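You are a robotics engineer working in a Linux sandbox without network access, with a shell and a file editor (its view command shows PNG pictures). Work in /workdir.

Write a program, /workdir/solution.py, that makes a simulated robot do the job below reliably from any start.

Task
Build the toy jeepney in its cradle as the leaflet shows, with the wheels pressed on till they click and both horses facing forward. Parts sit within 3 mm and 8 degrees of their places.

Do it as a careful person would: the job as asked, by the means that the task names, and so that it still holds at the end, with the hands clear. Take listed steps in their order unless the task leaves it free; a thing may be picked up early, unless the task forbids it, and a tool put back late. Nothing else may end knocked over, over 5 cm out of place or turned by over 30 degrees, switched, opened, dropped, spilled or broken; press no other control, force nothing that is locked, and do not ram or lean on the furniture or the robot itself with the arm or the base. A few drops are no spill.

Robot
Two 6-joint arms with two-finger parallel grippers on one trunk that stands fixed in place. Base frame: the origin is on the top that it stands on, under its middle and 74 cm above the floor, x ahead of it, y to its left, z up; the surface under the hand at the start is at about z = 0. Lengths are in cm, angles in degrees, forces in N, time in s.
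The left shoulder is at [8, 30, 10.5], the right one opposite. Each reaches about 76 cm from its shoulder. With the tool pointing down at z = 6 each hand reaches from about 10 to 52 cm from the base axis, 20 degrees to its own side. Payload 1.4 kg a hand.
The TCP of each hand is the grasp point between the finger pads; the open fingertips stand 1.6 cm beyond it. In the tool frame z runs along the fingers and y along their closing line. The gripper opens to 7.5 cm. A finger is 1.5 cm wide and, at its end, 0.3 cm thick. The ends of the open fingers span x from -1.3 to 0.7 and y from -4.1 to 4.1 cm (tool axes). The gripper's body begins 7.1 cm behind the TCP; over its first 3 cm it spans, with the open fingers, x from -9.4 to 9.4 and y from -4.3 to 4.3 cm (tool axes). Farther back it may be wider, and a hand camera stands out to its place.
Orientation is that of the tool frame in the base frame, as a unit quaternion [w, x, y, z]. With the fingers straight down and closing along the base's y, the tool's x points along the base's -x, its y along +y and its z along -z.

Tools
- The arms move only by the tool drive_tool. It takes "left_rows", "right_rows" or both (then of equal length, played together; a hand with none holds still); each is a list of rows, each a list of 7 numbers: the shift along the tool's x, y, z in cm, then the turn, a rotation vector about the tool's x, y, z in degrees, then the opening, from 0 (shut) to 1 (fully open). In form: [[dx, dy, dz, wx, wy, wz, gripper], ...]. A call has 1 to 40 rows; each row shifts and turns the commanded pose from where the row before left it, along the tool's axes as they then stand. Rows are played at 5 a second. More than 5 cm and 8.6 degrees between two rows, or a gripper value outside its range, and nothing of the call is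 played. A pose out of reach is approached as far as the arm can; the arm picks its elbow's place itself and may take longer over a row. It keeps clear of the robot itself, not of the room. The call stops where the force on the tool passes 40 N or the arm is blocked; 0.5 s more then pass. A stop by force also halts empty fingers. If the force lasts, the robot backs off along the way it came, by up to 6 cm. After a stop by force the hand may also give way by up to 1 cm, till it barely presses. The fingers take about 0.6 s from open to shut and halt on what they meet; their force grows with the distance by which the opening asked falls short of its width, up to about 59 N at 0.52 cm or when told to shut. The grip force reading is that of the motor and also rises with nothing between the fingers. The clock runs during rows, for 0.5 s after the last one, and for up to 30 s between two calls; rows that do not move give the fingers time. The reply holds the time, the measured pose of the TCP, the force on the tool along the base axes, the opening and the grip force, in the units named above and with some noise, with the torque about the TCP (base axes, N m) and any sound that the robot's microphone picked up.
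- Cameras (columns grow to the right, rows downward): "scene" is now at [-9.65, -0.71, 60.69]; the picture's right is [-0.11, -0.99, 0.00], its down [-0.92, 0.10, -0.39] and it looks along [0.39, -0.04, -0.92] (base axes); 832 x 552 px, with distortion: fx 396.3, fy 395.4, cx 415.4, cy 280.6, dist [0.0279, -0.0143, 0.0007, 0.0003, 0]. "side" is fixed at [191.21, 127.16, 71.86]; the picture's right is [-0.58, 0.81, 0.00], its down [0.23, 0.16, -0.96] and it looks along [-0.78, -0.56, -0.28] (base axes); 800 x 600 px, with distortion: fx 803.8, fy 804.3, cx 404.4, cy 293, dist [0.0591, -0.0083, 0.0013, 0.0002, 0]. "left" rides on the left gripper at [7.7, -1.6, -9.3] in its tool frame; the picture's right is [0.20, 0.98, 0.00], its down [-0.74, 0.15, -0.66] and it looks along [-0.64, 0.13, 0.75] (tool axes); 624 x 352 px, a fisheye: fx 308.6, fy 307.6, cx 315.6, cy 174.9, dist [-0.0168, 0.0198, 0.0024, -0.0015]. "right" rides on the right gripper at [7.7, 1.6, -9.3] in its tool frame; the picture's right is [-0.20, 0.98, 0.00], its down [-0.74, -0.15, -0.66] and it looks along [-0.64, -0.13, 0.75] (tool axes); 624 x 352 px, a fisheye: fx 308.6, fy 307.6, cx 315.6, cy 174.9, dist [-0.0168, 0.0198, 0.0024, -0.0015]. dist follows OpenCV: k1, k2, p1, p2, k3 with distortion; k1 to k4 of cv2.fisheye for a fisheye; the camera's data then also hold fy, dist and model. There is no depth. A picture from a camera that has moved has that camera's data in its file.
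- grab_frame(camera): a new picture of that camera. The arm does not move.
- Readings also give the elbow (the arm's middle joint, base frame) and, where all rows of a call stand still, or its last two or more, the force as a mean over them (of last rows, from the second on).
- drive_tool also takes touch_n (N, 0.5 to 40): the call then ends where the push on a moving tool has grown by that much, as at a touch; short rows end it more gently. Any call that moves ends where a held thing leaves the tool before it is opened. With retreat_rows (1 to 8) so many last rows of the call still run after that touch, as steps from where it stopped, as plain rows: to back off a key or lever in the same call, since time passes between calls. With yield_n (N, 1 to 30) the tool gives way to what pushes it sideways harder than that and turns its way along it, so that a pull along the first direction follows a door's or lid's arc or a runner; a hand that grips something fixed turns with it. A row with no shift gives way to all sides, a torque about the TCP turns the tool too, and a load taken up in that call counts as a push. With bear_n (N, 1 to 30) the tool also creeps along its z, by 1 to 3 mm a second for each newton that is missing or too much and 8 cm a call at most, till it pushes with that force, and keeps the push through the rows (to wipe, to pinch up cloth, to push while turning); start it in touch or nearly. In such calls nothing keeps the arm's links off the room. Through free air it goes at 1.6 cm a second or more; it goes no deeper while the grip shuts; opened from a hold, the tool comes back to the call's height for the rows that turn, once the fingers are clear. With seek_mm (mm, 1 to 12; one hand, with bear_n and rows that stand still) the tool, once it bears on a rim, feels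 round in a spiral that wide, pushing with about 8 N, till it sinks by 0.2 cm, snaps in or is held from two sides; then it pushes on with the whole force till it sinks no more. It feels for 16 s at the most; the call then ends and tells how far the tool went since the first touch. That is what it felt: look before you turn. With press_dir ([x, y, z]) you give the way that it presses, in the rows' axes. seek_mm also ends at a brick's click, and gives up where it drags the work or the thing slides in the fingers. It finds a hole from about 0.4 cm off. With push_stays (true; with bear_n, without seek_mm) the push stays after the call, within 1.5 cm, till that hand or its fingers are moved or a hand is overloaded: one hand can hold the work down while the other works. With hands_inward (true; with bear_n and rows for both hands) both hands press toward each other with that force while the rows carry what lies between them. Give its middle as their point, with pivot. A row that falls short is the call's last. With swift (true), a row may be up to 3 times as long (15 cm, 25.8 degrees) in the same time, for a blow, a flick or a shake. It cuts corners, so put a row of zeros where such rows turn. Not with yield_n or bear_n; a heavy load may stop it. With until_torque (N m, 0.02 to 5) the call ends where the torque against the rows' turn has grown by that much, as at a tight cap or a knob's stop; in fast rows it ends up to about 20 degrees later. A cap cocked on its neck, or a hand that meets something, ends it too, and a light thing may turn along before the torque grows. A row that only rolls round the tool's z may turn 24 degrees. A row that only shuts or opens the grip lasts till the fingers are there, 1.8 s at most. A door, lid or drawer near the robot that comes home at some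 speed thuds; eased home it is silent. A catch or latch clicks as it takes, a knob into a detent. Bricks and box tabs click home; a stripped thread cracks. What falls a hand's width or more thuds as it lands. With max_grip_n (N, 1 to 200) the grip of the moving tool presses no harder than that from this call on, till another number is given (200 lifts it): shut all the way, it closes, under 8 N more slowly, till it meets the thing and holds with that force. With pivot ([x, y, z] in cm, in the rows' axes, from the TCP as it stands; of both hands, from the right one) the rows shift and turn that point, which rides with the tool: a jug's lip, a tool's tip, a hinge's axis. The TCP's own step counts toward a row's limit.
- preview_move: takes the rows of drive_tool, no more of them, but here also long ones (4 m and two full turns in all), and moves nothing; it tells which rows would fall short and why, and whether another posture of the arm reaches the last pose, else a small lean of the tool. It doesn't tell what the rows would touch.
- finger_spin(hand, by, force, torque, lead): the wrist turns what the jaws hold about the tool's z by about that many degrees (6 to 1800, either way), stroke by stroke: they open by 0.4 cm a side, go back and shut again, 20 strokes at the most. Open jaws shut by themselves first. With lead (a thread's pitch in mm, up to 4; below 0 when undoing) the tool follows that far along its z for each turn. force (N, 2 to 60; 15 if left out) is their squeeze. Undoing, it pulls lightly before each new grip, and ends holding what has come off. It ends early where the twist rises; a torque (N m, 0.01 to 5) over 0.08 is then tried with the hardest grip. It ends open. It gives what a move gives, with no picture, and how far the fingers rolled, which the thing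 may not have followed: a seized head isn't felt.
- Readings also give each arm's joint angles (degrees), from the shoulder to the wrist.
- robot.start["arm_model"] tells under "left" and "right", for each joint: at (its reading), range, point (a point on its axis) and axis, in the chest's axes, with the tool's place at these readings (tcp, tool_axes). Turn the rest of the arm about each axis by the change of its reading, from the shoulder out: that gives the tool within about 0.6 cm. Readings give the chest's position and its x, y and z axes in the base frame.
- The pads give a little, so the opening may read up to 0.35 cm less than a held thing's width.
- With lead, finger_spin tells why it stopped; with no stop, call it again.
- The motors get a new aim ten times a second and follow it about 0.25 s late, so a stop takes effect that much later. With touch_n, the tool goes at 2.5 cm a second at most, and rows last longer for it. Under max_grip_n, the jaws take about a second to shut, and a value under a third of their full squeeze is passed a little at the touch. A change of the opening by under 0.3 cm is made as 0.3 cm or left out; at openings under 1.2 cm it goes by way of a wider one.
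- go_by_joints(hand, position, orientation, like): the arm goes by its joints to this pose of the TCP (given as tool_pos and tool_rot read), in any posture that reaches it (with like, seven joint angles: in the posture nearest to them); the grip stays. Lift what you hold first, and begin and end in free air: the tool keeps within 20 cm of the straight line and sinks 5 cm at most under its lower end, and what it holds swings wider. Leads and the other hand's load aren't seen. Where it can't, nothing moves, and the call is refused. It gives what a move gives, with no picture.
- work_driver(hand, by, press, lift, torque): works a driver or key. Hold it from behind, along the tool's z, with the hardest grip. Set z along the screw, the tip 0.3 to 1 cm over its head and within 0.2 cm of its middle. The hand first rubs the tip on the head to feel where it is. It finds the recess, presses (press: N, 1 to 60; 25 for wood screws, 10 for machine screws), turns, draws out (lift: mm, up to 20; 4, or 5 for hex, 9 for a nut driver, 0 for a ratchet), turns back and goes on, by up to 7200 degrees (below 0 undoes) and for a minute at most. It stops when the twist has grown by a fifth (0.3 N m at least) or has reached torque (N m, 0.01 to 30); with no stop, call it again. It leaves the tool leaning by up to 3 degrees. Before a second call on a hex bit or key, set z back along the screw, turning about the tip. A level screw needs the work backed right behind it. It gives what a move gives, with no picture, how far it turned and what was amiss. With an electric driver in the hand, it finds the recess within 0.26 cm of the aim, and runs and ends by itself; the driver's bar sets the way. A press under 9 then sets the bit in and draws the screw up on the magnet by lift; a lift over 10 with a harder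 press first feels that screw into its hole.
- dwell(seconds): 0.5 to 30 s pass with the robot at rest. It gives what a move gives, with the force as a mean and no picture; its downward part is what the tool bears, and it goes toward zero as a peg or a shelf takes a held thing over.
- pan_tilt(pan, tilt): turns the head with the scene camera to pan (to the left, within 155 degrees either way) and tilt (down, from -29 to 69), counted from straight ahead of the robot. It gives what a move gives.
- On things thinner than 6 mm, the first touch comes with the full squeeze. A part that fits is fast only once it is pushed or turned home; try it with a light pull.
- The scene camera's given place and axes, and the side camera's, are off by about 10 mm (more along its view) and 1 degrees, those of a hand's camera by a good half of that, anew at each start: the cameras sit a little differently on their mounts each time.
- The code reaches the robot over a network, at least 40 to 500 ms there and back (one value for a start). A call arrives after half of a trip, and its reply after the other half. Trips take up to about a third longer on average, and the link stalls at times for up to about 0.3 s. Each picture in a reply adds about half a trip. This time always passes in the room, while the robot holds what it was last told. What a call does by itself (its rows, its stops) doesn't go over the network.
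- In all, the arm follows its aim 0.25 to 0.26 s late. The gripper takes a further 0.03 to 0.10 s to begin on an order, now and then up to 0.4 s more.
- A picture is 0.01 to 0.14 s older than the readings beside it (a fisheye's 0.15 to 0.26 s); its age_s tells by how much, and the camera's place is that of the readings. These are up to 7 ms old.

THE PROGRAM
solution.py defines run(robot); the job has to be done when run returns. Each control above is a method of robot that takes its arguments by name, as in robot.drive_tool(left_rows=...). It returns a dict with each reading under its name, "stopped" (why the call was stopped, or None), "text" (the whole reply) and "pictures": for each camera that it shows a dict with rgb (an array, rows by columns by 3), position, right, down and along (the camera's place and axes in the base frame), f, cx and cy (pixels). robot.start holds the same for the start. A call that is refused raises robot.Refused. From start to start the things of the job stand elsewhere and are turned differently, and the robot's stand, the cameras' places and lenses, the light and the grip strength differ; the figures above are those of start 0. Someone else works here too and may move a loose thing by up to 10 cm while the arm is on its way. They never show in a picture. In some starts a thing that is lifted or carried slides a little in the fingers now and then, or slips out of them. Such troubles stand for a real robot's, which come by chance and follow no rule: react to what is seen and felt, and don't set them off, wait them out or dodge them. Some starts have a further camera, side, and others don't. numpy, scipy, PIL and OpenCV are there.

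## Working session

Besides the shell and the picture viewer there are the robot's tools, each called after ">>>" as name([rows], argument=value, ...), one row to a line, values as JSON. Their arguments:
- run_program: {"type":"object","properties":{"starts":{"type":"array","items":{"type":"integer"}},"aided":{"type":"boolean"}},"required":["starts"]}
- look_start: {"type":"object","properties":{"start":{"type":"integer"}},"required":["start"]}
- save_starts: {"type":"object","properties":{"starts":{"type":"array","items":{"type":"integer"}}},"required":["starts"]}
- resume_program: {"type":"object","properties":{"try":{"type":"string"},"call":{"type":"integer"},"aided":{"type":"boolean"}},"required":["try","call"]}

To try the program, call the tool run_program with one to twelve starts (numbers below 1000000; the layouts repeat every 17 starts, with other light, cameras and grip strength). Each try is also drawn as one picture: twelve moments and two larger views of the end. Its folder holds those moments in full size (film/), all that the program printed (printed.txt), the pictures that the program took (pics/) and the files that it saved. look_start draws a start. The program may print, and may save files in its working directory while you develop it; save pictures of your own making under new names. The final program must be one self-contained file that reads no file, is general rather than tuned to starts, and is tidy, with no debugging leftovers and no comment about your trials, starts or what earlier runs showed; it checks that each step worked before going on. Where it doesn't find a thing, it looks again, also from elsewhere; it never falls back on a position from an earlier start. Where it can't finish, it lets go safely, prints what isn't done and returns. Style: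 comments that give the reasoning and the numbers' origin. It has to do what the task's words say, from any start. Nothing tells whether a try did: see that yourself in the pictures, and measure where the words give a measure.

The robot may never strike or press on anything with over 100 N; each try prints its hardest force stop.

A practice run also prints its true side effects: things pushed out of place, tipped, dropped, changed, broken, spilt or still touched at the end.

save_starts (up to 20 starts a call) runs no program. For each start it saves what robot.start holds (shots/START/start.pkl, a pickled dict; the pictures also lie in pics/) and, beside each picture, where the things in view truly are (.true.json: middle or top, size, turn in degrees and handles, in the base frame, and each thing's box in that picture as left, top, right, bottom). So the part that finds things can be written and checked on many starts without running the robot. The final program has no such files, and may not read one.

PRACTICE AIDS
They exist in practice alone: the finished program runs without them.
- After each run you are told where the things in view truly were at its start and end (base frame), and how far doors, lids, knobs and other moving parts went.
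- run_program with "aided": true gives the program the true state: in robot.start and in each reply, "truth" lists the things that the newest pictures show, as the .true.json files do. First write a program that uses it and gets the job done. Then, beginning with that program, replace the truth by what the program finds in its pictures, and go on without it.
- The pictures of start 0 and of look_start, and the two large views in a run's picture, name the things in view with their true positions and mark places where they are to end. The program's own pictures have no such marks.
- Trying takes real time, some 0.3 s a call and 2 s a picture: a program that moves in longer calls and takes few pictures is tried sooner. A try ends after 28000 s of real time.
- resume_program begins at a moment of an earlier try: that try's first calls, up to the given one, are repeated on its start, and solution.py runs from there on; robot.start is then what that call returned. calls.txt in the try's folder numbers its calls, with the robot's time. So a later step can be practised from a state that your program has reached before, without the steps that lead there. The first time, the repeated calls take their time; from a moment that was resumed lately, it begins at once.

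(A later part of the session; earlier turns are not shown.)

```bash
cd /workdir; wc -l src/*.py; cat src/n_builder.py
```

```text
   178 src/a_geom.py
   140 src/b_kit.py
   292 src/c_vision.py
    75 src/d_arm.py
   184 src/e_belief.py
   210 src/f_world.py
   153 src/g_plan.py
   168 src/h_arm.py
   125 src/i_grips.py
   264 src/j_planner.py
   238 src/k_scout.py
   134 src/m_seat.py
   428 src/n_builder.py
  2589 total


# ----------------------------------------------------------------------------------------------
# The work.
# ----------------------------------------------------------------------------------------------
JUST_GRIPPED = spread((0.06, 0.03, 0.05), (0.7, 1.5, 0.7))
CARRIED = spread((0.05, 0.005, 0.04), (0.1, 1, 0.1))
TOUCHED = spread((0.06, 0.06, 0), (0, 0, 0.4))      # the play of the chassis in its cradle
PECKS = 15          # a part mostly goes in at the first or second
JEEPNEY_BODY = Shape([box(-5.7, 12.3, -4.3, 4.3, 4, 12.1, ANY), box(-4.2, 8.6, -2.6, 2.6, 12, 14, ANY)])
BOARD_SLIDE = 3.5   # cm; well within the 5 cm that count as out of place
EASY_REACH = 62     # cm from an arm's foot; a grip reaches 68 cm at most, and then only at a slant


def foot_of(part):
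    """Half the length and width of a part's underside."""
    return np.abs(part.shape.solids[0][0][:, :2]).max(0)


def as_left(part):
    """The doubt about a part that has been let go of: it may lean, or rest on a rim with one end."""
    return spread((0.15, 0.15, 0.22), (*np.minimum(0.25 / foot_of(part)[::-1] / DEG, 3.5), 1.5))


class Builder(Scout):
    def __init__(self, robot):
        super().__init__(robot)
        self.seats, self.built = dict(self.steps()), set()
        self.failed, self.dragged, self.drawn, self.nudged = [], collections.defaultdict(list), False, False

    # ---- Taking a part ----

    def sight(self, arm, part):
        """Makes sure that the part, and the board that it may be in, are where they were."""
        before, found = part.pose, self.look(arm, part)
        for thing in part.chain:
            if found[thing] is False and thing is not self.chassis:
                thing.lost = True
                raise Setback(f"the {thing.kind} is not where it was")
        if np.linalg.norm(untwist(inv(before) @ part.pose) / spread(2.5, 25)) > 1:
            raise Setback(f"the {part.kind} has been moved")

    def approach(self, arm, part, aim, opening):
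        """Goes to the pose aim(), which follows the part. A part that may have been moved or is
        known only roughly is first looked at from higher up."""
        doubt = np.trace(self.world.belief.doubt(self.world.belief.between(arm.hand, part)[1])[:3, :3])
        if part.holder is None or doubt > 0.4 ** 2:
            for higher in (shift(5 * UP) @ aim(), shift(2 * UP) @ aim() @ shift(0, 0, -5)):
                q, room = arm.hand.posture(higher)
                if room > 0 and Space(self.world, arm.hand, max(opening, 4)).clearance(q)[0] > 1:
                    arm.travel(q, max(opening, 4))
                    self.sight(arm, part)
                    break
        q, room = arm.hand.posture(aim())
        if room < -1 * DEG:
            raise Setback("out of reach")
        arm.travel(q, opening)
        self.sight(arm, part)

    def grip(self, move):
        arm, part, opening = self.arms[move.hand], move.part, move.opening

        def aim(back=0):
            return part.pose @ move.grip @ move.skew @ shift(0, 0, -back)
        self.approach(arm, part, lambda: arm.stood_off(aim()), opening)
        arm.settle(arm.stood_off(aim()), 0.6)
        arm.glide(aim(STAND_OFF / 2))
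        self.sight(arm, part)
        arm.settle(aim(STAND_OFF / 2), 0.3)
        if arm.glide(aim(), 0.7) or arm.miss(aim()) > 0.8:
            arm.glide(arm.stood_off(aim()))
            raise Setback(f"something is in the way of the {part.kind}")
        arm.open_to(0)
        trace("gripped", self, arm, move)
        # The pads give a little. A horse that is taken lengthwise may be met at its tail or its rump.
        if abs(arm.width - move.width + 0.1) > (0.6 if part.kind == "horse" and move.width > 1 else 0.4):
            arm.let_go(opening)
            part.loosen(NUDGED[0])
            part.lost = not self.look(arm, part)[part]
            raise Setback(f"the fingers did not close on the {part.kind}")
        arm.held_width = arm.width
        askew = spread((0.15, 0, 0.15), (0, 4, 0)) * np.linalg.norm(rotvec(move.skew[:3, :3])) / (15 * DEG)
        part.gripped_by(arm.hand, move.grip, JUST_GRIPPED + askew)
        if np.linalg.norm(arm.force) > 9:
            arm.relax()

    def pick(self, move):
        arm, part, holder = self.arms[move.hand], move.part, move.part.holder
        self.grip(move)
        if part.kind == "windscreen" and holder is self.boards[1] and not self.drawn:
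            self.drawn = self.draw_board(arm, holder)
        arm.glide(shift(LIFT) @ arm.hand.pose, 0.5)
        self.look(arm, part)

    def draw_board(self, arm, board):
        """The horse at the far end of the left board may be within reach only of a skewed grip. If so,
        the board is slid nearer by the windscreen, which is gripped but still in its slot."""
        world, start, middle, horse = self.world, board.local, board.pose[:3, 3], self.stock[1][3]
        space, way = Space(world, arm.hand, arm.width, [arm.load, board]), unit((arm.hand.links.foot - middle) * (1, 1, 0))

        def slide(share, veer, yaw):
            return shift(middle + share * BOARD_SLIDE * rot(veer * DEG * UP) @ way) @ flat(0, 0, share * yaw * DEG) @ shift(-middle)

        def is_free(*how):
            path = np.array([slide(share, *how) for share in (0.4, 0.7, 1)])
            q, room = arm.hand.postures(np.array([*path, shift(LIFT) @ path[-1]]) @ arm.hand.pose)
            skin = np.vstack([apply(T @ start, board.shape.skin) for T in path])
            return room.min() > 2 * DEG and space.clearance(q).min() > 0.3 and gaps(skin, np.zeros(len(skin)), space.bodies).min() > 0.8

        def cost_of_horse(T):
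            board.local = T @ start
            cost, board.local = Planner(world, horse, [arm.load]).take.min(), start
            return min(cost, 20)
        as_it_is = cost_of_horse(np.eye(4)) if horse.known and horse.holder is board else 0
        options = [(cost_of_horse(slide(1, *how)), how) for how in itertools.product((0, -25, -50, 25), (0, -10, 10))
                   if as_it_is > 2.3 and is_free(*how)]
        trace("board", as_it_is, np.array([(cost, *how) for cost, how in sorted(options)[:3]]))
        if not options or min(options)[0] > as_it_is - 0.5:
            return False
        before = arm.hand.pose
        arm.glide(slide(1, *min(options)[1]) @ before, 0.4)
        moved_by = arm.hand.pose @ inv(before)
        board.local = flat(*apply(moved_by, middle)[:2], yaw_of(moved_by)) @ shift(-middle * (1, 1, 0)) @ start
        board.loosen(spread((0.35, 0.35, 0), (0, 0, 2.5)))      # the slot has play
        return True

    def drag(self, part):
        """Draws a far part nearer, pressing on its edge with about 5 N, or first clears the way for
        that. False if there is no call for it, or no means."""
        place, skin = part.pose[:3, 3], apply(part.pose, part.shape.skin)
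        hand = min(self.arms, key=lambda hand: np.linalg.norm(hand.links.foot - place))
        if part.holder is not None or np.linalg.norm(hand.links.foot - place) < EASY_REACH or len(self.dragged[part]) > 5:
            return False
        gain, touch, pull = plan_drag(self.world, hand, part, self.dragged[part])
        way = unit(hand.links.foot - place)
        blockers = [thing for cm in range(2, 8) for thing in self.waiting(part)
                    if gaps(skin + cm * way, np.zeros(len(skin)), [(thing.shape, thing.pose)]).min() < 0.8]
        if gain < 3.5 and blockers and (self.clear_away(blockers[0], [place, place + 6 * way]) or self.drag(blockers[0])):
            return True
        if not gain:
            return False
        arm = self.use(hand)
        self.dragged[part].append(touch[:3, 3])
        trace("drag", gain, (part.pose @ touch)[:3, 3], pull, untwist(touch))
        self.approach(arm, part, lambda: shift(2.5 * UP + 1.5 * unit(pull)) @ part.pose @ touch, 0)
        arm.glide(shift(0.8 * UP) @ part.pose @ touch)
        self.sight(arm, part)
        arm.settle(shift(0.6 * UP) @ part.pose @ touch, 0.2)
        down = arm.line_to(part.pose @ touch, 0.4)
        along = arm.line_to(shift(pull) @ part.pose @ touch, 0.6, down[-1])
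        up = arm.line_to(shift(pull + 3 * UP) @ part.pose @ touch, 1.0, along[-1])
        arm.play(down + [arm.leading(T, -5 * UP) for T in down[-1:] * 3 + along] + up)
        part.local, part.lost = shift(pull) @ part.local, True
        return True

    # ---- Setting it down ----

    def turned_to_suit(self, arm, seat):
        """The seat, with the held part turned the way that suits the hand best; None if none does."""
        part = arm.load
        turns = same_looking_turns(part.kind)
        cost = pose_costs(Space(self.world, arm.hand, OPEN, [part], other_parked=True),
                          seat_pose(seat) @ turns @ inv(part.local), arm.width + SPARE_TO_LEAVE, way_out_of(seat), 1)
        return seat._replace(local=seat.local @ turns[cost.argmin()]) if np.isfinite(cost.min()) else None

    def place(self, arm, seat):
        """Brings the held part into the seat, looking and feeling; it is still held at the end."""
        part, seating = arm.load, Seating(arm, seat)
        watch = [part] + [seat.holder] * (seat.holder is not None)
        q, room = arm.hand.postures(np.array([shift(up * UP) @ seating.aim(gap)
                                              for gap, up in ((seating.above + 0.7, 0.8), (1.5, 3), (1.5, 0))]))
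        arm.travel(q[np.argmax(np.minimum(Space(self.world, arm.hand, arm.width).clearance(q), 0.4) - (room < 0))])
        part.loosen(CARRIED)
        self.look(arm, *watch)
        arm.glide(seating.aim(seating.above), 0.6)
        if seat.holder is None:
            seating.lower(-0.8)     # till it meets the table, whose height is known less well than a seat's
            return
        for _ in range(PECKS // 3):
            self.look(arm, *watch)
            seating.hover()
            if any(seating.peck() for _ in range(3)):
                return
            arm.play(seating.lifted())
            part.loosen(CARRIED)
            seat.holder.loosen(TOUCHED)
        raise Misfit(f"the {part.kind} does not go into its place")

    def release(self, arm, seat):
        """Lets go, draws back, and tells whether the part sits in its seat."""
        part, clicked = arm.load, abs(way_out_of(seat) @ UP) < 0.5
        if seat.holder is None:
            part.hand_to(None, spread((0.1, 0.1, 0.15), 2))
        else:
            part.put(seat.holder, seat.local, IN_SLOT if clicked else as_left(part))
            seat.holder.loosen(TOUCHED)
        arm.let_go(arm.width + SPARE_TO_LEAVE + 0.1)
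        if clicked:
            self.look(arm)
            return True
        return self.sits(part, seat, arm.shoot())

    def sits(self, part, seat, shot):
        """Whether the part stands in its seat. If this picture leaves a doubt, more are taken, of its
        broad side. The roof's place along the body shows only from there."""
        eyes, seen = [], False
        for k in range(3):
            seen |= bool(self.study(shot, part)[part])
            trace("left", self, part, seat)
            if seen and (seat.holder is None or ((k or part is not self.roof) and self.gauge(part, seat, 1.5 * (k < 2)))):
                return True
            if k < 2:
                eyes.append(shot.hand.camera.pose[:3, 3])
                shot = self.view(apply(part.pose, part.shape.centre), [part], eyes, part.pose[:3, foot_of(part).argmin()])
        part.lost = not seen
        return False

    def gauge(self, part, seat, sigmas):
        """Whether the part is upright with all its foot down, by so many sigmas; a corner on a rim
        would be 0.74 cm up. Slots keep most parts within the tolerance. Nothing does so for the roof,
        and it carries the sign, so it has to be nearer."""
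        T, rows = self.world.belief.between(seat.holder, part)
        home = max(seat.local @ same_looking_turns(part.kind), key=lambda X: np.sum(X[:3, :3] * T[:3, :3]))
        step, aside = untwist(inv(home) @ T), (apply(inv(home) @ T, part.shape.centre) - part.shape.centre)[:2]
        corners = [(*foot_of(part) * signs, 0) for signs in itertools.product(SIDES, SIDES)]
        gauges = np.vstack([np.c_[np.tile(UP, (4, 1)), np.cross(corners, UP)] / 0.37, np.eye(6)[3:] / (7 * DEG)])
        doubt = np.sqrt(self.world.belief.doubt(gauges @ rows).diagonal())
        off_place = np.linalg.norm(aside / (0.14, 0.19)) if part is self.roof else np.abs(aside).max() / 0.27
        trace("corners", gauges @ step, "|", doubt, "|", aside)
        if max(off_place, *np.abs(gauges @ step) + sigmas * doubt) > 1:
            return False
        part.put(seat.holder, home @ flat(step[0], step[1], step[5]), IN_SLOT)
        return True

    # ---- The steps ----

    def carry_out(self, move):
        """Makes a move; gives the seat in which the part then sits."""
        trace("move", self, move)
        arm, part, seat = self.use(move.hand), move.part, move.seat
        self.failed.append(move)        # until it has worked
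        # The panels lean freely, so the roof can slip aside with them. They would fall over if it
        # were lifted off; so the first try is to draw it back as it lies.
        self.nudged = not self.nudged and part is self.roof and part.holder is seat.holder is self.chassis and \
            np.abs(untwist(inv(seat.local) @ part.local)[2:] / spread(0.2, (3, 1.2, 5))[2:]).max() < 1
        if self.nudged:
            self.grip(move)
            self.look(arm, part, seat.holder)
            seating = Seating(arm, seat)
            seating.centre(seating.aim(seating.short + 0.05))
        else:
            if arm.load is not part:
                self.pick(move)
            seat = self.turned_to_suit(arm, seat)
            if seat is None:
                raise Setback(f"the {part.kind} sits in the fingers otherwise than planned")
            self.place(arm, seat)
        if not self.release(arm, seat):
            raise Setback(f"the {part.kind} does not sit right")
        self.failed.pop()
        return move.seat

    def waiting(self, besides):
        """The parts that are not yet built in."""
        return [thing for thing in self.world.things if thing.known and thing.kind in FACES and thing is not besides
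                and thing.holder in (None, *self.boards.values())]

    def clear_away(self, part, places):
        """Makes a move that takes the part away from these places, or else gives False."""
        move = Planner(self.world, part, keep_off=places, failed=self.failed).to_stop()
        if np.isfinite(move.cost):
            self.carry_out(move)
        return np.isfinite(move.cost)

    def fetch_early(self, part):
        """The jeepney's body will be in the way of a hand that reaches low over it. A part that
        would then be hard to take is moved now to where it won't be."""
        for _ in range(3):
            with contextlib.suppress(Setback):
                self.take_stock(part.chain)
                now = Planner(self.world, part, failed=self.failed)
                with self.world.fence([(JEEPNEY_BODY, self.chassis.pose)]):
                    later = Planner(self.world, part)
                    trace("early", part.kind, now.take.min(), later.take.min())
                    if later.take.min() < max(2.3, now.take.min() + 1):
                        return
                    later.take, later.skew, later.opening = now.take, now.skew, now.opening
                    move = later.to_stop()
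                if np.isfinite(move.cost):
                    self.carry_out(move)
                return

    def in_the_way(self, part, seat):
        """The waiting part, nearest first, without which this one could be taken and set in place."""
        places = np.array([part.pose[:3, 3], seat_pose(seat)[:3, 3]])

        def distance(thing):
            return cKDTree(apply(thing.pose, thing.shape.skin)).query(places)[0].min()
        near = sorted((thing for thing in self.waiting(part) if distance(thing) < 16), key=distance)

        def possible(without):
            planner = Planner(self.world, part, without)
            return np.isfinite(planner.take.min() + planner.leaves(seat).min())
        if near and not possible(()) and possible(near):
            return next((thing for thing in near if possible([thing])), near[0])
        return None

    def take_stock(self, needed):
        for thing in self.world.things:
            if not thing.known and all(link.known for link in thing.chain[:-1]):
                if thing in needed or thing not in self.missing:
                    self.search(thing)
                if thing in needed and not thing.known:
                    raise Impasse(f"the {thing.kind} was not found")

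    def advance(self, part, seat):
        """Does the next thing that brings the part nearer to its seat. True once it sits there."""
        held = next((arm.load for arm in self.arms.values() if arm.load), None)
        if held is None:
            self.take_stock(part.chain + seat.holder.chain)
        places = [seat_pose(seat)[:3, 3], part.pose[:3, 3]]
        covers = [thing for thing in (self.sign, self.roof) if part.kind in ("panel", "windscreen")
                  and self.chassis in thing.chain[:-1]]
        if held in (None, part) and not covers:
            planner = Planner(self.world, part, failed=self.failed)
            if planner.take.min() > 6 and self.drag(part):
                return False
            move = planner.next_move(seat)
            if np.isfinite(move.cost):
                return self.carry_out(move).local is seat.local
        other = held or next(iter(covers), None) or self.in_the_way(part, seat)
        self.built.discard(other)
        if not (other and (self.clear_away(other, places) or self.drag(other))):
            part.lost = held is None
            raise Impasse(f"there is no way to bring the {part.kind} to its place")
        return False

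    def mount(self, part):
        """Gives up after many tries, or when no plan is found thrice, with a fresh look in between."""
        reason, impasses = "it took too many moves", 0
        if part is self.roof and part.holder is not self.chassis:
            self.make_good(self.neighbours(part))       # while they can still be got at
        for _ in range(18):
            try:
                if self.advance(part, self.seats[part]):
                    self.built.add(part)
                    return
            except Setback as setback:
                reason = str(setback)
                trace("SETBACK", reason)
                impasses += isinstance(setback, Impasse)
                if impasses == 3:
                    break
                if isinstance(setback, Misfit):
                    self.make_good(self.neighbours(part))
        raise Setback(reason)

    def neighbours(self, part):
        """The parts built in next to this one's seat. Wheels can't shift once they have clicked."""
        skin = apply(seat_pose(self.seats[part]), part.shape.skin)
        return [other for other, seat in self.seats.items() if other in self.built and other.kind != "wheel"
                and gaps(skin, np.zeros(len(skin)), [(other.shape, seat_pose(seat))]).min() < 0.7]

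    def still_sits(self, part):
        seat = self.seats[part]
        if part in self.built and part.known:
            part.loosen(as_left(part))
            for _ in range(3):
                with contextlib.suppress(Setback):
                    return self.sits(part, seat, self.view(apply(part.pose, part.shape.centre), [part]))
        return False

    def make_good(self, parts):
        """Looks at these parts again, and sets right what later steps have disturbed, until all pass."""
        for _ in range(8):
            for part in self.built.intersection(parts):     # lest they mislead as landmarks
                part.loosen(as_left(part))
            wrong = next((part for part in parts if not self.still_sits(part)), None)
            if wrong is None:
                return
            trace("WRONG", wrong.kind)
            self.built.discard(wrong)
            self.mount(wrong)
        raise Setback("the parts keep getting disturbed")

    def clear_hands(self):
        """Sets down what is still held, and parks the arms."""
        for arm, _ in itertools.product(self.arms.values(), range(3)):
            with contextlib.suppress(Setback):
                if arm.load:
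                    self.clear_away(arm.load, [])
                if np.abs(arm.q - arm.hand.parking).max() > 0.1:
                    arm.travel(arm.hand.parking)

    def steps(self):
        """The leaflet's steps: each part with its seat."""
        def on(holder, x, y, z):
            return Seat(holder, shift(x, y, z), LIFT)
        chassis, stock = self.chassis, self.stock
        steps = [(stock[side][k], Seat(chassis, flat(x, side * 5.05, (1 - side) * np.pi / 2, AXLE_Z), np.array([0, side * 1.5, 0])))
                 for side in (1, -1) for k, x in enumerate(AXLES_X)]
        steps += [(bench, on(chassis, 5.7, side * 1.95, DECK)) for bench, side in zip(self.benches, SIDES)]
        steps += [(stock[1][4], on(chassis, -4.39, 0, DECK)), (self.bonnet, on(chassis, -8.76, 0, DECK))]
        steps += [(stock[side][2], on(chassis, 4.19, side * 3.55, DECK)) for side in SIDES]
        steps += [(self.roof, on(chassis, 3.3, 0, 10.41)), (self.sign, on(self.roof, -7.08, 0, 1.16))]
        return steps + [(stock[side][3], on(self.bonnet, -1.79, side * 1.6, 3.31)) for side in SIDES]


def run(robot):
    builder = Builder(robot)
    parts = list(builder.seats)
    builder.survey()
    try:
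        for part in parts:
            trace("step", builder, parts.index(part))
            if part is parts[8]:        # the first panel
                for small in parts[-3:]:
                    builder.fetch_early(small)
            builder.mount(part)
        # All but wheels and benches stand loosely where the hand has gone on working. The roof is
        # checked first: if it is set right, the walls under it mostly are too.
        trace("step", builder, 14)
        builder.make_good(sorted(parts[6:], key=lambda part: part is not builder.roof))
        print("The jeepney is built.")
    except Setback as setback:
        left = ", ".join(part.kind for part in parts if part not in builder.built)
        print(f"Stopped, as {setback}. Not in place: {left or 'none, but the last check was not finished'}.")
    builder.clear_hands()
```

```bash
cd /workdir; cat src/m_seat.py
```

```text
# ----------------------------------------------------------------------------------------------
# Bringing a held part into its seat. The play there is 1.5 mm, and friction leaves the arm about
# as far from where it is sent. So the part pecks at the seat, and each miss improves the next aim.
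# ----------------------------------------------------------------------------------------------
def likeliest_hole(misses, sight, across, play):
    """The offset to try next, given those at which the part has met the rim; `across` projects onto
    the ways in which it can miss. Pictures err by 1 mm, and by 1.5 mm more along the line of sight."""
    errors = np.random.default_rng(0).standard_t(4, (250, 4))
    spots = (0.1 * errors[:, :3] + 0.15 * errors[:, 3:] * sight) @ across
    spots = np.vstack([sign * spots[np.linalg.norm(spots, axis=1) < 0.5] for sign in SIDES])
    chance = np.prod(1 - 0.9 * ramp(cdist(spots, misses @ across), 1.3 * play, 0.7 * play), axis=1)
    return spots[(ramp(cdist(spots, spots), 1.6 * play, 0.4 * play) @ chance).argmax()]


# How high the rim or the pegs stand over a seat, if not the 0.72 cm of most slots.
SEAT_DEPTH = {"roof": 0.55, "sign": 0.6, "bench": 0.82, "bonnet": 0.82}


class Seating:
    def __init__(self, arm, seat):
        self.arm, self.seat, self.part, self.way = arm, seat, arm.load, unit(way_out_of(seat))
        self.on_axle = abs(self.way @ UP) < 0.5
        self.depth, self.play = (1.05, 0.19) if self.on_axle else (SEAT_DEPTH.get(self.part.kind, 0.72), 0.15)
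        self.above = max(self.depth + 0.35, 1.1)
        self.aside, self.misses, self.lead, self.hovers = np.zeros(3), [], None, False
        # The camera sees a panel edge-on and can't tell well where its ends are. So it goes in toe
        # first, slides up to the slot's end and then lowers its heel, as one does by hand.
        on_chassis = seat.holder is not None and seat.holder.kind == "chassis"
        self.toe_first = on_chassis and self.part.kind == "panel"
        self.toe = toe = np.array([7.46 * np.sign(self.part.local[0, 0]) * self.toe_first, 0, 0])
        self.heel_up = shift(toe - 0.5 * unit(toe)) @ pose(rot(3 * DEG * np.cross(UP, unit(toe)))) @ shift(-toe)
        # Such a panel can't miss lengthwise, and nor can the roof.
        lengthwise = seat_pose(seat)[:3, 0] * (on_chassis and self.part.kind in ("panel", "roof"))
        self.across = np.eye(3) - np.outer(self.way, self.way) - np.outer(lengthwise, lengthwise)

    def aim(self, gap, stance=None):
        """The tool's pose with the part `gap` cm short of its seat."""
        stance = self.heel_up if stance is None else stance
        return shift(gap * self.way + self.aside) @ seat_pose(self.seat) @ stance @ inv(self.part.local)

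    def offset(self, q):
        """From the seat to the part, with the arm in this posture."""
        return apply(self.arm.hand.pose_at(q) @ self.part.local, self.toe) - apply(seat_pose(self.seat), self.toe)

    @property
    def short(self):
        return self.offset(self.arm.q) @ self.way

    def lower(self, to, stance=None):
        """Goes down in short steps, so as not to press hard on a rim. Gives how short it ends."""
        arm = self.arm
        for _ in range(6):
            before, step = self.short, min(self.short - to, 0.33)
            if step < 0.12 or self.way @ arm.force > 12:
                break
            arm.glide(self.aim(before - step, stance), 0.2)
            trace("seated", self, arm, self.seat)
            if before - self.short < step / 3:
                break
        return self.short

    def lifted(self):
        """Commands that draw the part straight out and bring it over the present aim."""
        out = shift((self.above - self.short) * self.way) @ self.arm.hand.pose
        return [self.arm.command_for(T, self.lead) for T in (out, self.aim(self.above))]

    def hover(self):
        """Brings the part to rest over the present aim, and notes the arm's lead in free air."""
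        self.arm.settle(self.aim(self.above - 0.05), 0.11)
        self.lead, self.hovers = self.arm.lead, True
        trace("hover", self, self.arm, self.seat)

    def peck(self):
        """One try; True if the part has gone home. Half of the arm's error at the rim is taken to
        come back the next time: the rest is chance."""
        arm, rise, self.hovers = self.arm, [self.arm.command] if self.hovers else self.lifted(), False
        arm.play(rise + between_poses(rise[-1], arm.command_for(self.aim(self.depth - 0.45), self.lead), 0.17, 1))
        trace("peck", self, arm, self.seat)
        met, error, way = arm.q, arm.lead - self.lead, self.way @ arm.reading[:3, :3]
        seems_in = not self.on_axle and self.short < self.depth - 0.1
        if self.press() if self.on_axle else seems_in and self.go_home():
            return True
        self.misses.append(met)
        self.lead += 0.5 * (error - np.r_[way * (error[:3] @ way), 0, 0, 0])
        sight = unit(seat_pose(self.seat)[:3, 3] - arm.hand.camera.pose[:3, 3])
        self.aside = likeliest_hole(np.array([self.offset(q) for q in self.misses]), sight, self.across, self.play)
        if seems_in:        # where the tool was held up, the robot may have taken back its command
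            arm.play(self.lifted())
            self.hover()
        return False

    def go_home(self):
        """Lowers the part to the bottom; False if it is held up, or has slid off the rim."""
        arm = self.arm
        if self.toe_first:
            if self.lower(0.2) > 0.47:
                return False
            slide = arm.line_to(shift(seat_pose(self.seat)[:3, :3] @ unit(self.toe) * 0.8) @ arm.hand.pose, 0.25)
            arm.play(slide + arm.line_to(self.aim(0.25, shift(0.3 * unit(self.toe))), 0.2, slide[-1]))
            trace("seated", self, arm, self.seat)
        # Where the part has met the rim, that tells its height better than the pictures do.
        rim = max((self.offset(q) @ self.way for q in self.misses), default=0)
        if self.lower(-0.05, np.eye(4)) > np.clip(rim - 0.45, 0.22, 0.45):
            return False
        astray = self.part.pose[:3, 3] - seat_pose(self.seat)[:3, 3] - self.aside
        if np.linalg.norm(astray @ self.across) > 0.5:
            return False
        if not self.toe_first:
            self.centre(self.aim(self.short + 0.1))
            trace("seated", self, arm, self.seat)
        return True

    def centre(self, T):
        """On its way down, friction leads the arm up to 2 mm aside. That is made up before letting go:
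        nothing stops the roof lengthwise, and the play of parts that sit on other parts adds up."""
        middle = apply(self.part.local, self.part.shape.centre)
        for _ in range(5 if self.part.kind == "roof" else 2):
            if np.linalg.norm((apply(T, middle) - apply(self.arm.hand.pose, middle))[:2]) > 0.07:
                self.arm.glide(T, 0.2)

    def press(self):
        """Pushes a wheel along its axle, harder and harder, until it is heard to click. Grip and cradle
        give 0.3 mm a newton or more; a wheel that stays shorter than that has missed the axle's tip,
        and a harder push would only tilt the chassis."""
        arm, unloaded, clicks = self.arm, self.arm.reading, self.arm.clicks
        for newtons, within in ((10, 0.25), (16, 0.15), (22, 0), (28, -0.15), (34, 0)):
            stopped = arm.lean(newtons, -self.way, unloaded)
            trace("press", newtons, self.short, untwist(inv(unloaded) @ arm.reading) / spread(1, 1))
            if stopped or arm.clicks > clicks or not -1.2 < self.short < within:
                break
        arm.relax()
        return arm.clicks > clicks
```

```bash
cd /workdir; cat src/k_scout.py
```

```text
# ----------------------------------------------------------------------------------------------
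# Looking for things.
# ----------------------------------------------------------------------------------------------
FOLDED = np.array([-20, 88, 79, 0]) * DEG       # shoulder to swing, with the hand high and near its foot
IN_SLOT = spread((0.08, 0.08, 0.02), (1, 1, 2))


class Scout:
    """The arms, all the things, and the ways of finding out where these are."""

    def __init__(self, robot):
        self.world = World(robot.start)
        self.arms = {hand: Arm(robot, self.world, hand) for hand in self.world.hands.values()}
        self.left, self.right = self.arms.values()
        self.chassis = self.world.add("chassis")
        self.boards = {side: self.world.add(name + " board") for side, name in ((1, "left"), (-1, "right"))}
        self.leaflet = self.world.add("leaflet")
        self.missing = {self.leaflet}       # not worth another search until they are needed
        self.loose = [self.world.add(kind) for kind in ("roof", "bonnet", "bench", "bench", "sign")]
        self.roof, self.bonnet, *self.benches, self.sign = self.loose
        # The sign's slot in the right board is empty.
        self.stock = {side: [] for side in SIDES}
        for side, board in self.boards.items():
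            for kind, T, _ in board_slots(side)[:5 if side > 0 else 4]:
                self.stock[side].append(self.world.add(kind))
                self.stock[side][-1].put(board, T, IN_SLOT)

    def survey(self):
        """The left camera sweeps the table from high up, and all things are sought in its pictures.
        The fingers show in them too, open and nearly shut, which tells how the camera sits."""
        world, shots = self.world, []
        for arm in (self.right, self.left):
            with contextlib.suppress(Setback):
                arm.travel(np.r_[arm.q[0], FOLDED, arm.q[5]])
        for slew in (78, 56, 34, 12, -10, -32, -54, -72):
            with contextlib.suppress(Setback):
                self.left.travel(np.array([slew, -18, 84, 80, 10, 95]) * DEG, OPEN if slew > 20 else 1.2)
            shots.append(self.left.shoot())
        for k in (2, 3, 1, 4):
            world.track(shots[k], self.left.hand)
        things = (self.chassis, *self.boards.values(), self.leaflet, *self.loose)
        sure = {thing: self.find_in(shots, thing) > 0.5 for thing in things}
        sure[self.sign] &= any(world.read_sign(shot, self.sign) for shot in shots if self.sign.known)
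        for arm in self.arms.values():
            arm.to_present()
            arm.hand.parking = self.parking(arm)
        for thing in things:
            if not sure[thing] and thing not in self.missing:
                with contextlib.suppress(Setback):
                    self.search(thing, () if thing.known else shots)
        if self.chassis.known and not self.leaflet.known:
            with contextlib.suppress(Setback):
                self.find_in([self.view(apply(self.chassis.pose, (15, 0, 10)))], self.leaflet)

    def parking(self, arm):
        """A folded posture, to which the arm can swing freely, that points away from all the work.
        If there is room, the upper arm stands upright, lest its elbow be in the other arm's way."""
        q = np.array([np.r_[slew, FOLDED, 0] for slew in np.arange(-135, 136, 15) * DEG])
        work = np.array([thing.pose[:3, 3] for thing in self.world.things if thing.known] +
                        [other.links.foot for other in self.arms if other is not arm.hand])
        away = cKDTree(work).query(arm.hand.links.forward(q)[0][:, :3, 3] * (1, 1, 0))[0]
        space = Space(self.world, arm.hand, OPEN)
        clear, now = space.clearance(q), np.abs(q[:, 0] - arm.q[0]).argmin()
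        tightest = np.array([clear[min(k, now):max(k, now) + 1].min() for k in range(len(q))])
        folded = q[np.argmax(np.minimum(away, 35) + 10 * tightest - np.abs(q[:, 0]))]
        upright = folded + np.array([0, 22, -14, 0, 0, 0]) * DEG
        return upright if space.clearance(upright)[0] > 3.5 else folded

    def use(self, hand):
        """Gives the arm of that hand, with the other one out of its way."""
        for other in self.arms.values():
            if other.hand is not hand and np.abs(other.q - other.hand.parking).max() > 0.1:
                other.travel(other.hand.parking)
        return self.arms[hand]

    def find_in(self, shots, thing, near=None):
        """Seeks a thing afresh in these pictures, anywhere or near a place. Gives the score."""
        side = next((side for side, board in self.boards.items() if board is thing), 0)

        def where(place):
            if self.chassis.known:      # the boards flank it, and the leaflet stands behind it
                x, y, _ = apply(inv(self.chassis.pose), [*place, 0])
                if side * y < 0 or (thing is self.leaflet and np.hypot(x - 30, y) > 25):
                    return False
            return near is None or np.linalg.norm(place - near[:2]) < 16
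        # A board is sought together with its wheels and panel, which tell its ends apart.
        carried = [solid for part in self.world.things if part.holder is thing and part.kind in ("wheel", "panel")
                   for solid in moved(part.shape.solids, part.local)]
        rests = [resting(thing.kind, turn) for turn in [(0, 0, 0), *TUMBLED.get(thing.kind, ())]]
        score = self.world.find(thing, shots, rests, Shape(thing.shape.solids + carried), where)
        if score and thing is self.leaflet and self.chassis.known and (inv(self.chassis.pose) @ thing.pose)[0, 0] < 0.9:
            thing.local, score = None, 0        # it has to face the jeepney
        if score and thing in self.loose and self.may_lean(thing):
            thing.loosen(spread((0.3, 0.3, 0.5), (8, 8, 2)))
        if score:
            self.world.track_in(shots, thing)
        for arm in self.arms.values():
            arm.to_present()
        return score

    def may_lean(self, thing):
        """A thing that seems to touch another may lie on it."""
        skin = apply(thing.pose, thing.shape.skin)
        return gaps(skin, np.zeros(len(skin)), self.world.bodies([thing])).min() < 0.5

    def vantage(self, place, without=(), eyes=(), facing=None):
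        """An arm and a posture with a clear view of the place, from elsewhere than these `eyes`,
        and if possible of a face with the normal `facing`."""
        options, bodies = [], self.world.bodies(without)
        aim = np.array([0, -np.sin(12 * DEG), np.cos(12 * DEG)])      # the fingers fill the lower half
        for hand, arm in self.arms.items():
            slew = np.arctan2(*(place - hand.links.foot)[1::-1])
            q = np.array([(slew, 0, np.pi / 2, (90 - lean) * DEG, 0, roll * DEG)
                          for lean in (-25, -5, 15, 35, 55) for roll in (-100, -60, -25, 0, 25, 60, 100)])
            cameras = np.tile(hand.links.forward(q)[0] @ hand.camera.local, (4, 1, 1))
            distance, sight = np.repeat([20, 25, 32, 42], len(q)), cameras[:, :3, :3] @ aim
            cameras[:, :3, 3] = place - distance[:, None] * sight
            q, room = hand.postures(cameras @ inv(hand.camera.local))
            clear = Space(self.world, hand, OPEN, other_parked=True).clearance(q)
            hidden = cast([(shape, shift(-place) @ T) for shape, T in bodies], -sight)[0] < distance
            cost = distance / 8 + 5 * (1 + sight[:, 2]) + 0.4 * np.abs(q - arm.q).sum(1) + 20 * hidden
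            cost += sum(6 * ramp(sight @ unit(place - eye), 0.8, 1) for eye in eyes)
            cost += 2 * (arm is self.right) + 10 * (arm.load is not None)
            cost += 0 if facing is None else 10 * ramp(np.abs(sight @ facing), 0.65, 0.3)
            options += [(cost[k], len(options) + k, arm, q[k]) for k in np.flatnonzero((room > 0.05) & (clear > 2.5))]
        if not options:
            raise Setback("no view of the place")
        return min(options, key=lambda option: option[0])[2:]

    def view(self, place, without=(), eyes=(), facing=None):
        arm, q = self.vantage(place, without, eyes, facing)
        self.use(arm.hand).travel(q, None if arm.load else OPEN)
        return arm.shoot()

    def study(self, shot, *things):
        """Follows the things and what holds them; tells for each whether it is where it should be.
        The fingers and the jeepney so far serve as landmarks, the clearest first, as a scrap of an edge
        may be taken for its neighbour. Loose things close by are checked too: they may have been moved."""
        world, found = self.world, {}
        if shot.width > 0.3:        # shut fingers hide each other's edges
            world.track(shot, shot.hand)
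        asked = [link for thing in things for link in thing.chain if link.known]
        distance = {thing: np.linalg.norm(thing.pose[:3, 3] - shot.hand.camera.pose[:3, 3])
                    for thing in world.things if thing.known and thing not in asked}
        marks = [thing for thing in distance if self.chassis in thing.chain[:-1] and thing.kind != "horse" and distance[thing] < 28]
        for thing in sorted(marks + [self.chassis] * self.chassis.known, key=lambda thing: -world.clearness(shot, thing)):
            found[thing] = world.follow(shot, thing) if thing is self.chassis else world.track(shot, thing)
        for thing in asked:
            if thing not in found:
                found[thing] = world.follow(shot, thing)
        for thing in distance:
            if thing.holder is None and thing not in (self.leaflet, self.chassis) and distance[thing] < 35:
                thing.lost = world.follow(shot, thing) is False and distance[thing] < 28
        trace("look", self, shot, things, found)
        return found

    def look(self, arm, *things):
        return self.study(arm.shoot(), *things)

    def shown(self, shot, places):
        """Which of the places a picture shows, from near enough to find a small part there."""
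        shot.hand.stand_at(shot.q, shot.width)
        seen, scene = apply(inv(shot.hand.camera.pose), places), self.world.scene(shot.hand)
        self.arms[shot.hand].to_present()
        distance = np.linalg.norm(seen, axis=1)
        return shot.view.shows(shot.view.project(seen), 25) & (distance < 55) & (cast(scene, unit(seen))[0] > distance - 2)

    def keep_above(self, thing):
        """A lost thing may be anywhere within 10 cm. The arms rise above all that room; it is given."""
        top = 7.5 if thing in self.boards.values() else 4.5
        fence = [(Shape([rod((0, 0), thing.shape.radius + 10, 2, 0, top, ANY)]), shift(thing.pose[:3, 3] * (1, 1, 0)))]
        for hand, arm in self.arms.items():
            space = Space(self.world, hand, OPEN)
            q = np.array([arm.q, *space.exits(arm.q)])
            centres, radii = arm_balls(hand, q, OPEN)
            free = np.array([gaps(balls, radii, fence).min() > 1 for balls in centres])
            if not free[0] and (free & (space.clearance(q) > 1)).any():
                arm.travel(q[np.argmax(free & (space.clearance(q) > 1))])
        return fence

    def search(self, thing, shots=()):
        """Seeks a thing that is lost, or not sure; `shots` have been searched for it in vain."""
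        thing.lost = True
        with self.world.fence(self.keep_above(thing) if thing.placed else []):
            if not any(self.spotted(shot, thing) for shot in self.sweep(thing, shots)):
                self.missing.add(thing)

    def sweep(self, thing, shots):
        """Pictures of where the thing was, from two sides, then of what none has shown, nearest first."""
        grid = np.array([(x, y, 1.5) for x in range(-25, 71, 6) for y in range(-45, 96, 6)])
        places = grid[self.world.on_table(grid, -12)]
        start = apply(thing.pose, thing.shape.centre) if thing.placed else places.mean(0)
        places = places[np.argsort(np.linalg.norm(places - start, axis=1))]
        unseen, eyes = np.ones(len(places), bool), []
        for shot in shots:
            unseen &= ~self.shown(shot, places)
        for k in range(16):
            place = start if k < 2 and thing.placed else places[unseen.argmax()]
            unseen &= np.linalg.norm(places - place, axis=1) > 1
            try:
                shot = self.view(place, eyes=eyes[-1:])
            except Setback:
                continue
            eyes.append(shot.hand.camera.pose[:3, 3])
            unseen &= ~self.shown(shot, places)
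            unseen |= not unseen.any()
            yield shot

    def spotted(self, shot, thing):
        """Whether the picture shows a lost thing: in its slot after all, or else somewhere else."""
        self.study(shot, *thing.chain[-2:-1])
        if thing.holder is not None:
            thing.lost = False
            if thing.known and self.world.follow(shot, thing):
                return True
        return bool(self.find_in([shot], thing)) and self.confirm(thing, shot)

    def confirm(self, thing, shot):
        """A find counts if it was seen well and whole, or else if a look from elsewhere bears it out.
        A sign has to be read: other yellow things look like it, and it may be upside down."""
        middle, eyes, is_sign = apply(thing.pose, thing.shape.centre), [shot.hand.camera.pose[:3, 3]], thing is self.sign
        corners = apply(inv(shot.hand.camera.pose) @ thing.pose, thing.shape.skin)
        whole = shot.view.shows(shot.view.project(corners), 10).all() and np.linalg.norm(middle - eyes[0]) < 30
        well_seen = whole and self.world.match(shot, thing).score > 0.62
        if well_seen and not self.may_lean(thing) and (not is_sign or self.world.read_sign(shot, thing)):
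            return True
        second = self.view(middle, [thing], eyes, thing.pose[:3, 0] if is_sign else None)
        enough = 0.45 if thing in self.boards.values() else 0.7     # a board's edges are faint
        as_expected = self.study(second, thing)[thing] and self.world.match(second, thing).score > enough
        if as_expected or self.find_in([second], thing, middle):
            well_seen &= bool(self.world.track(shot, thing))
            if is_sign and not any(self.world.read_sign(picture, thing) for picture in (second, shot)):
                thing.lost = not (well_seen and thing.pose[2, 2] > 0.8)
        for arm in self.arms.values():
            arm.to_present()
        return thing.known
```

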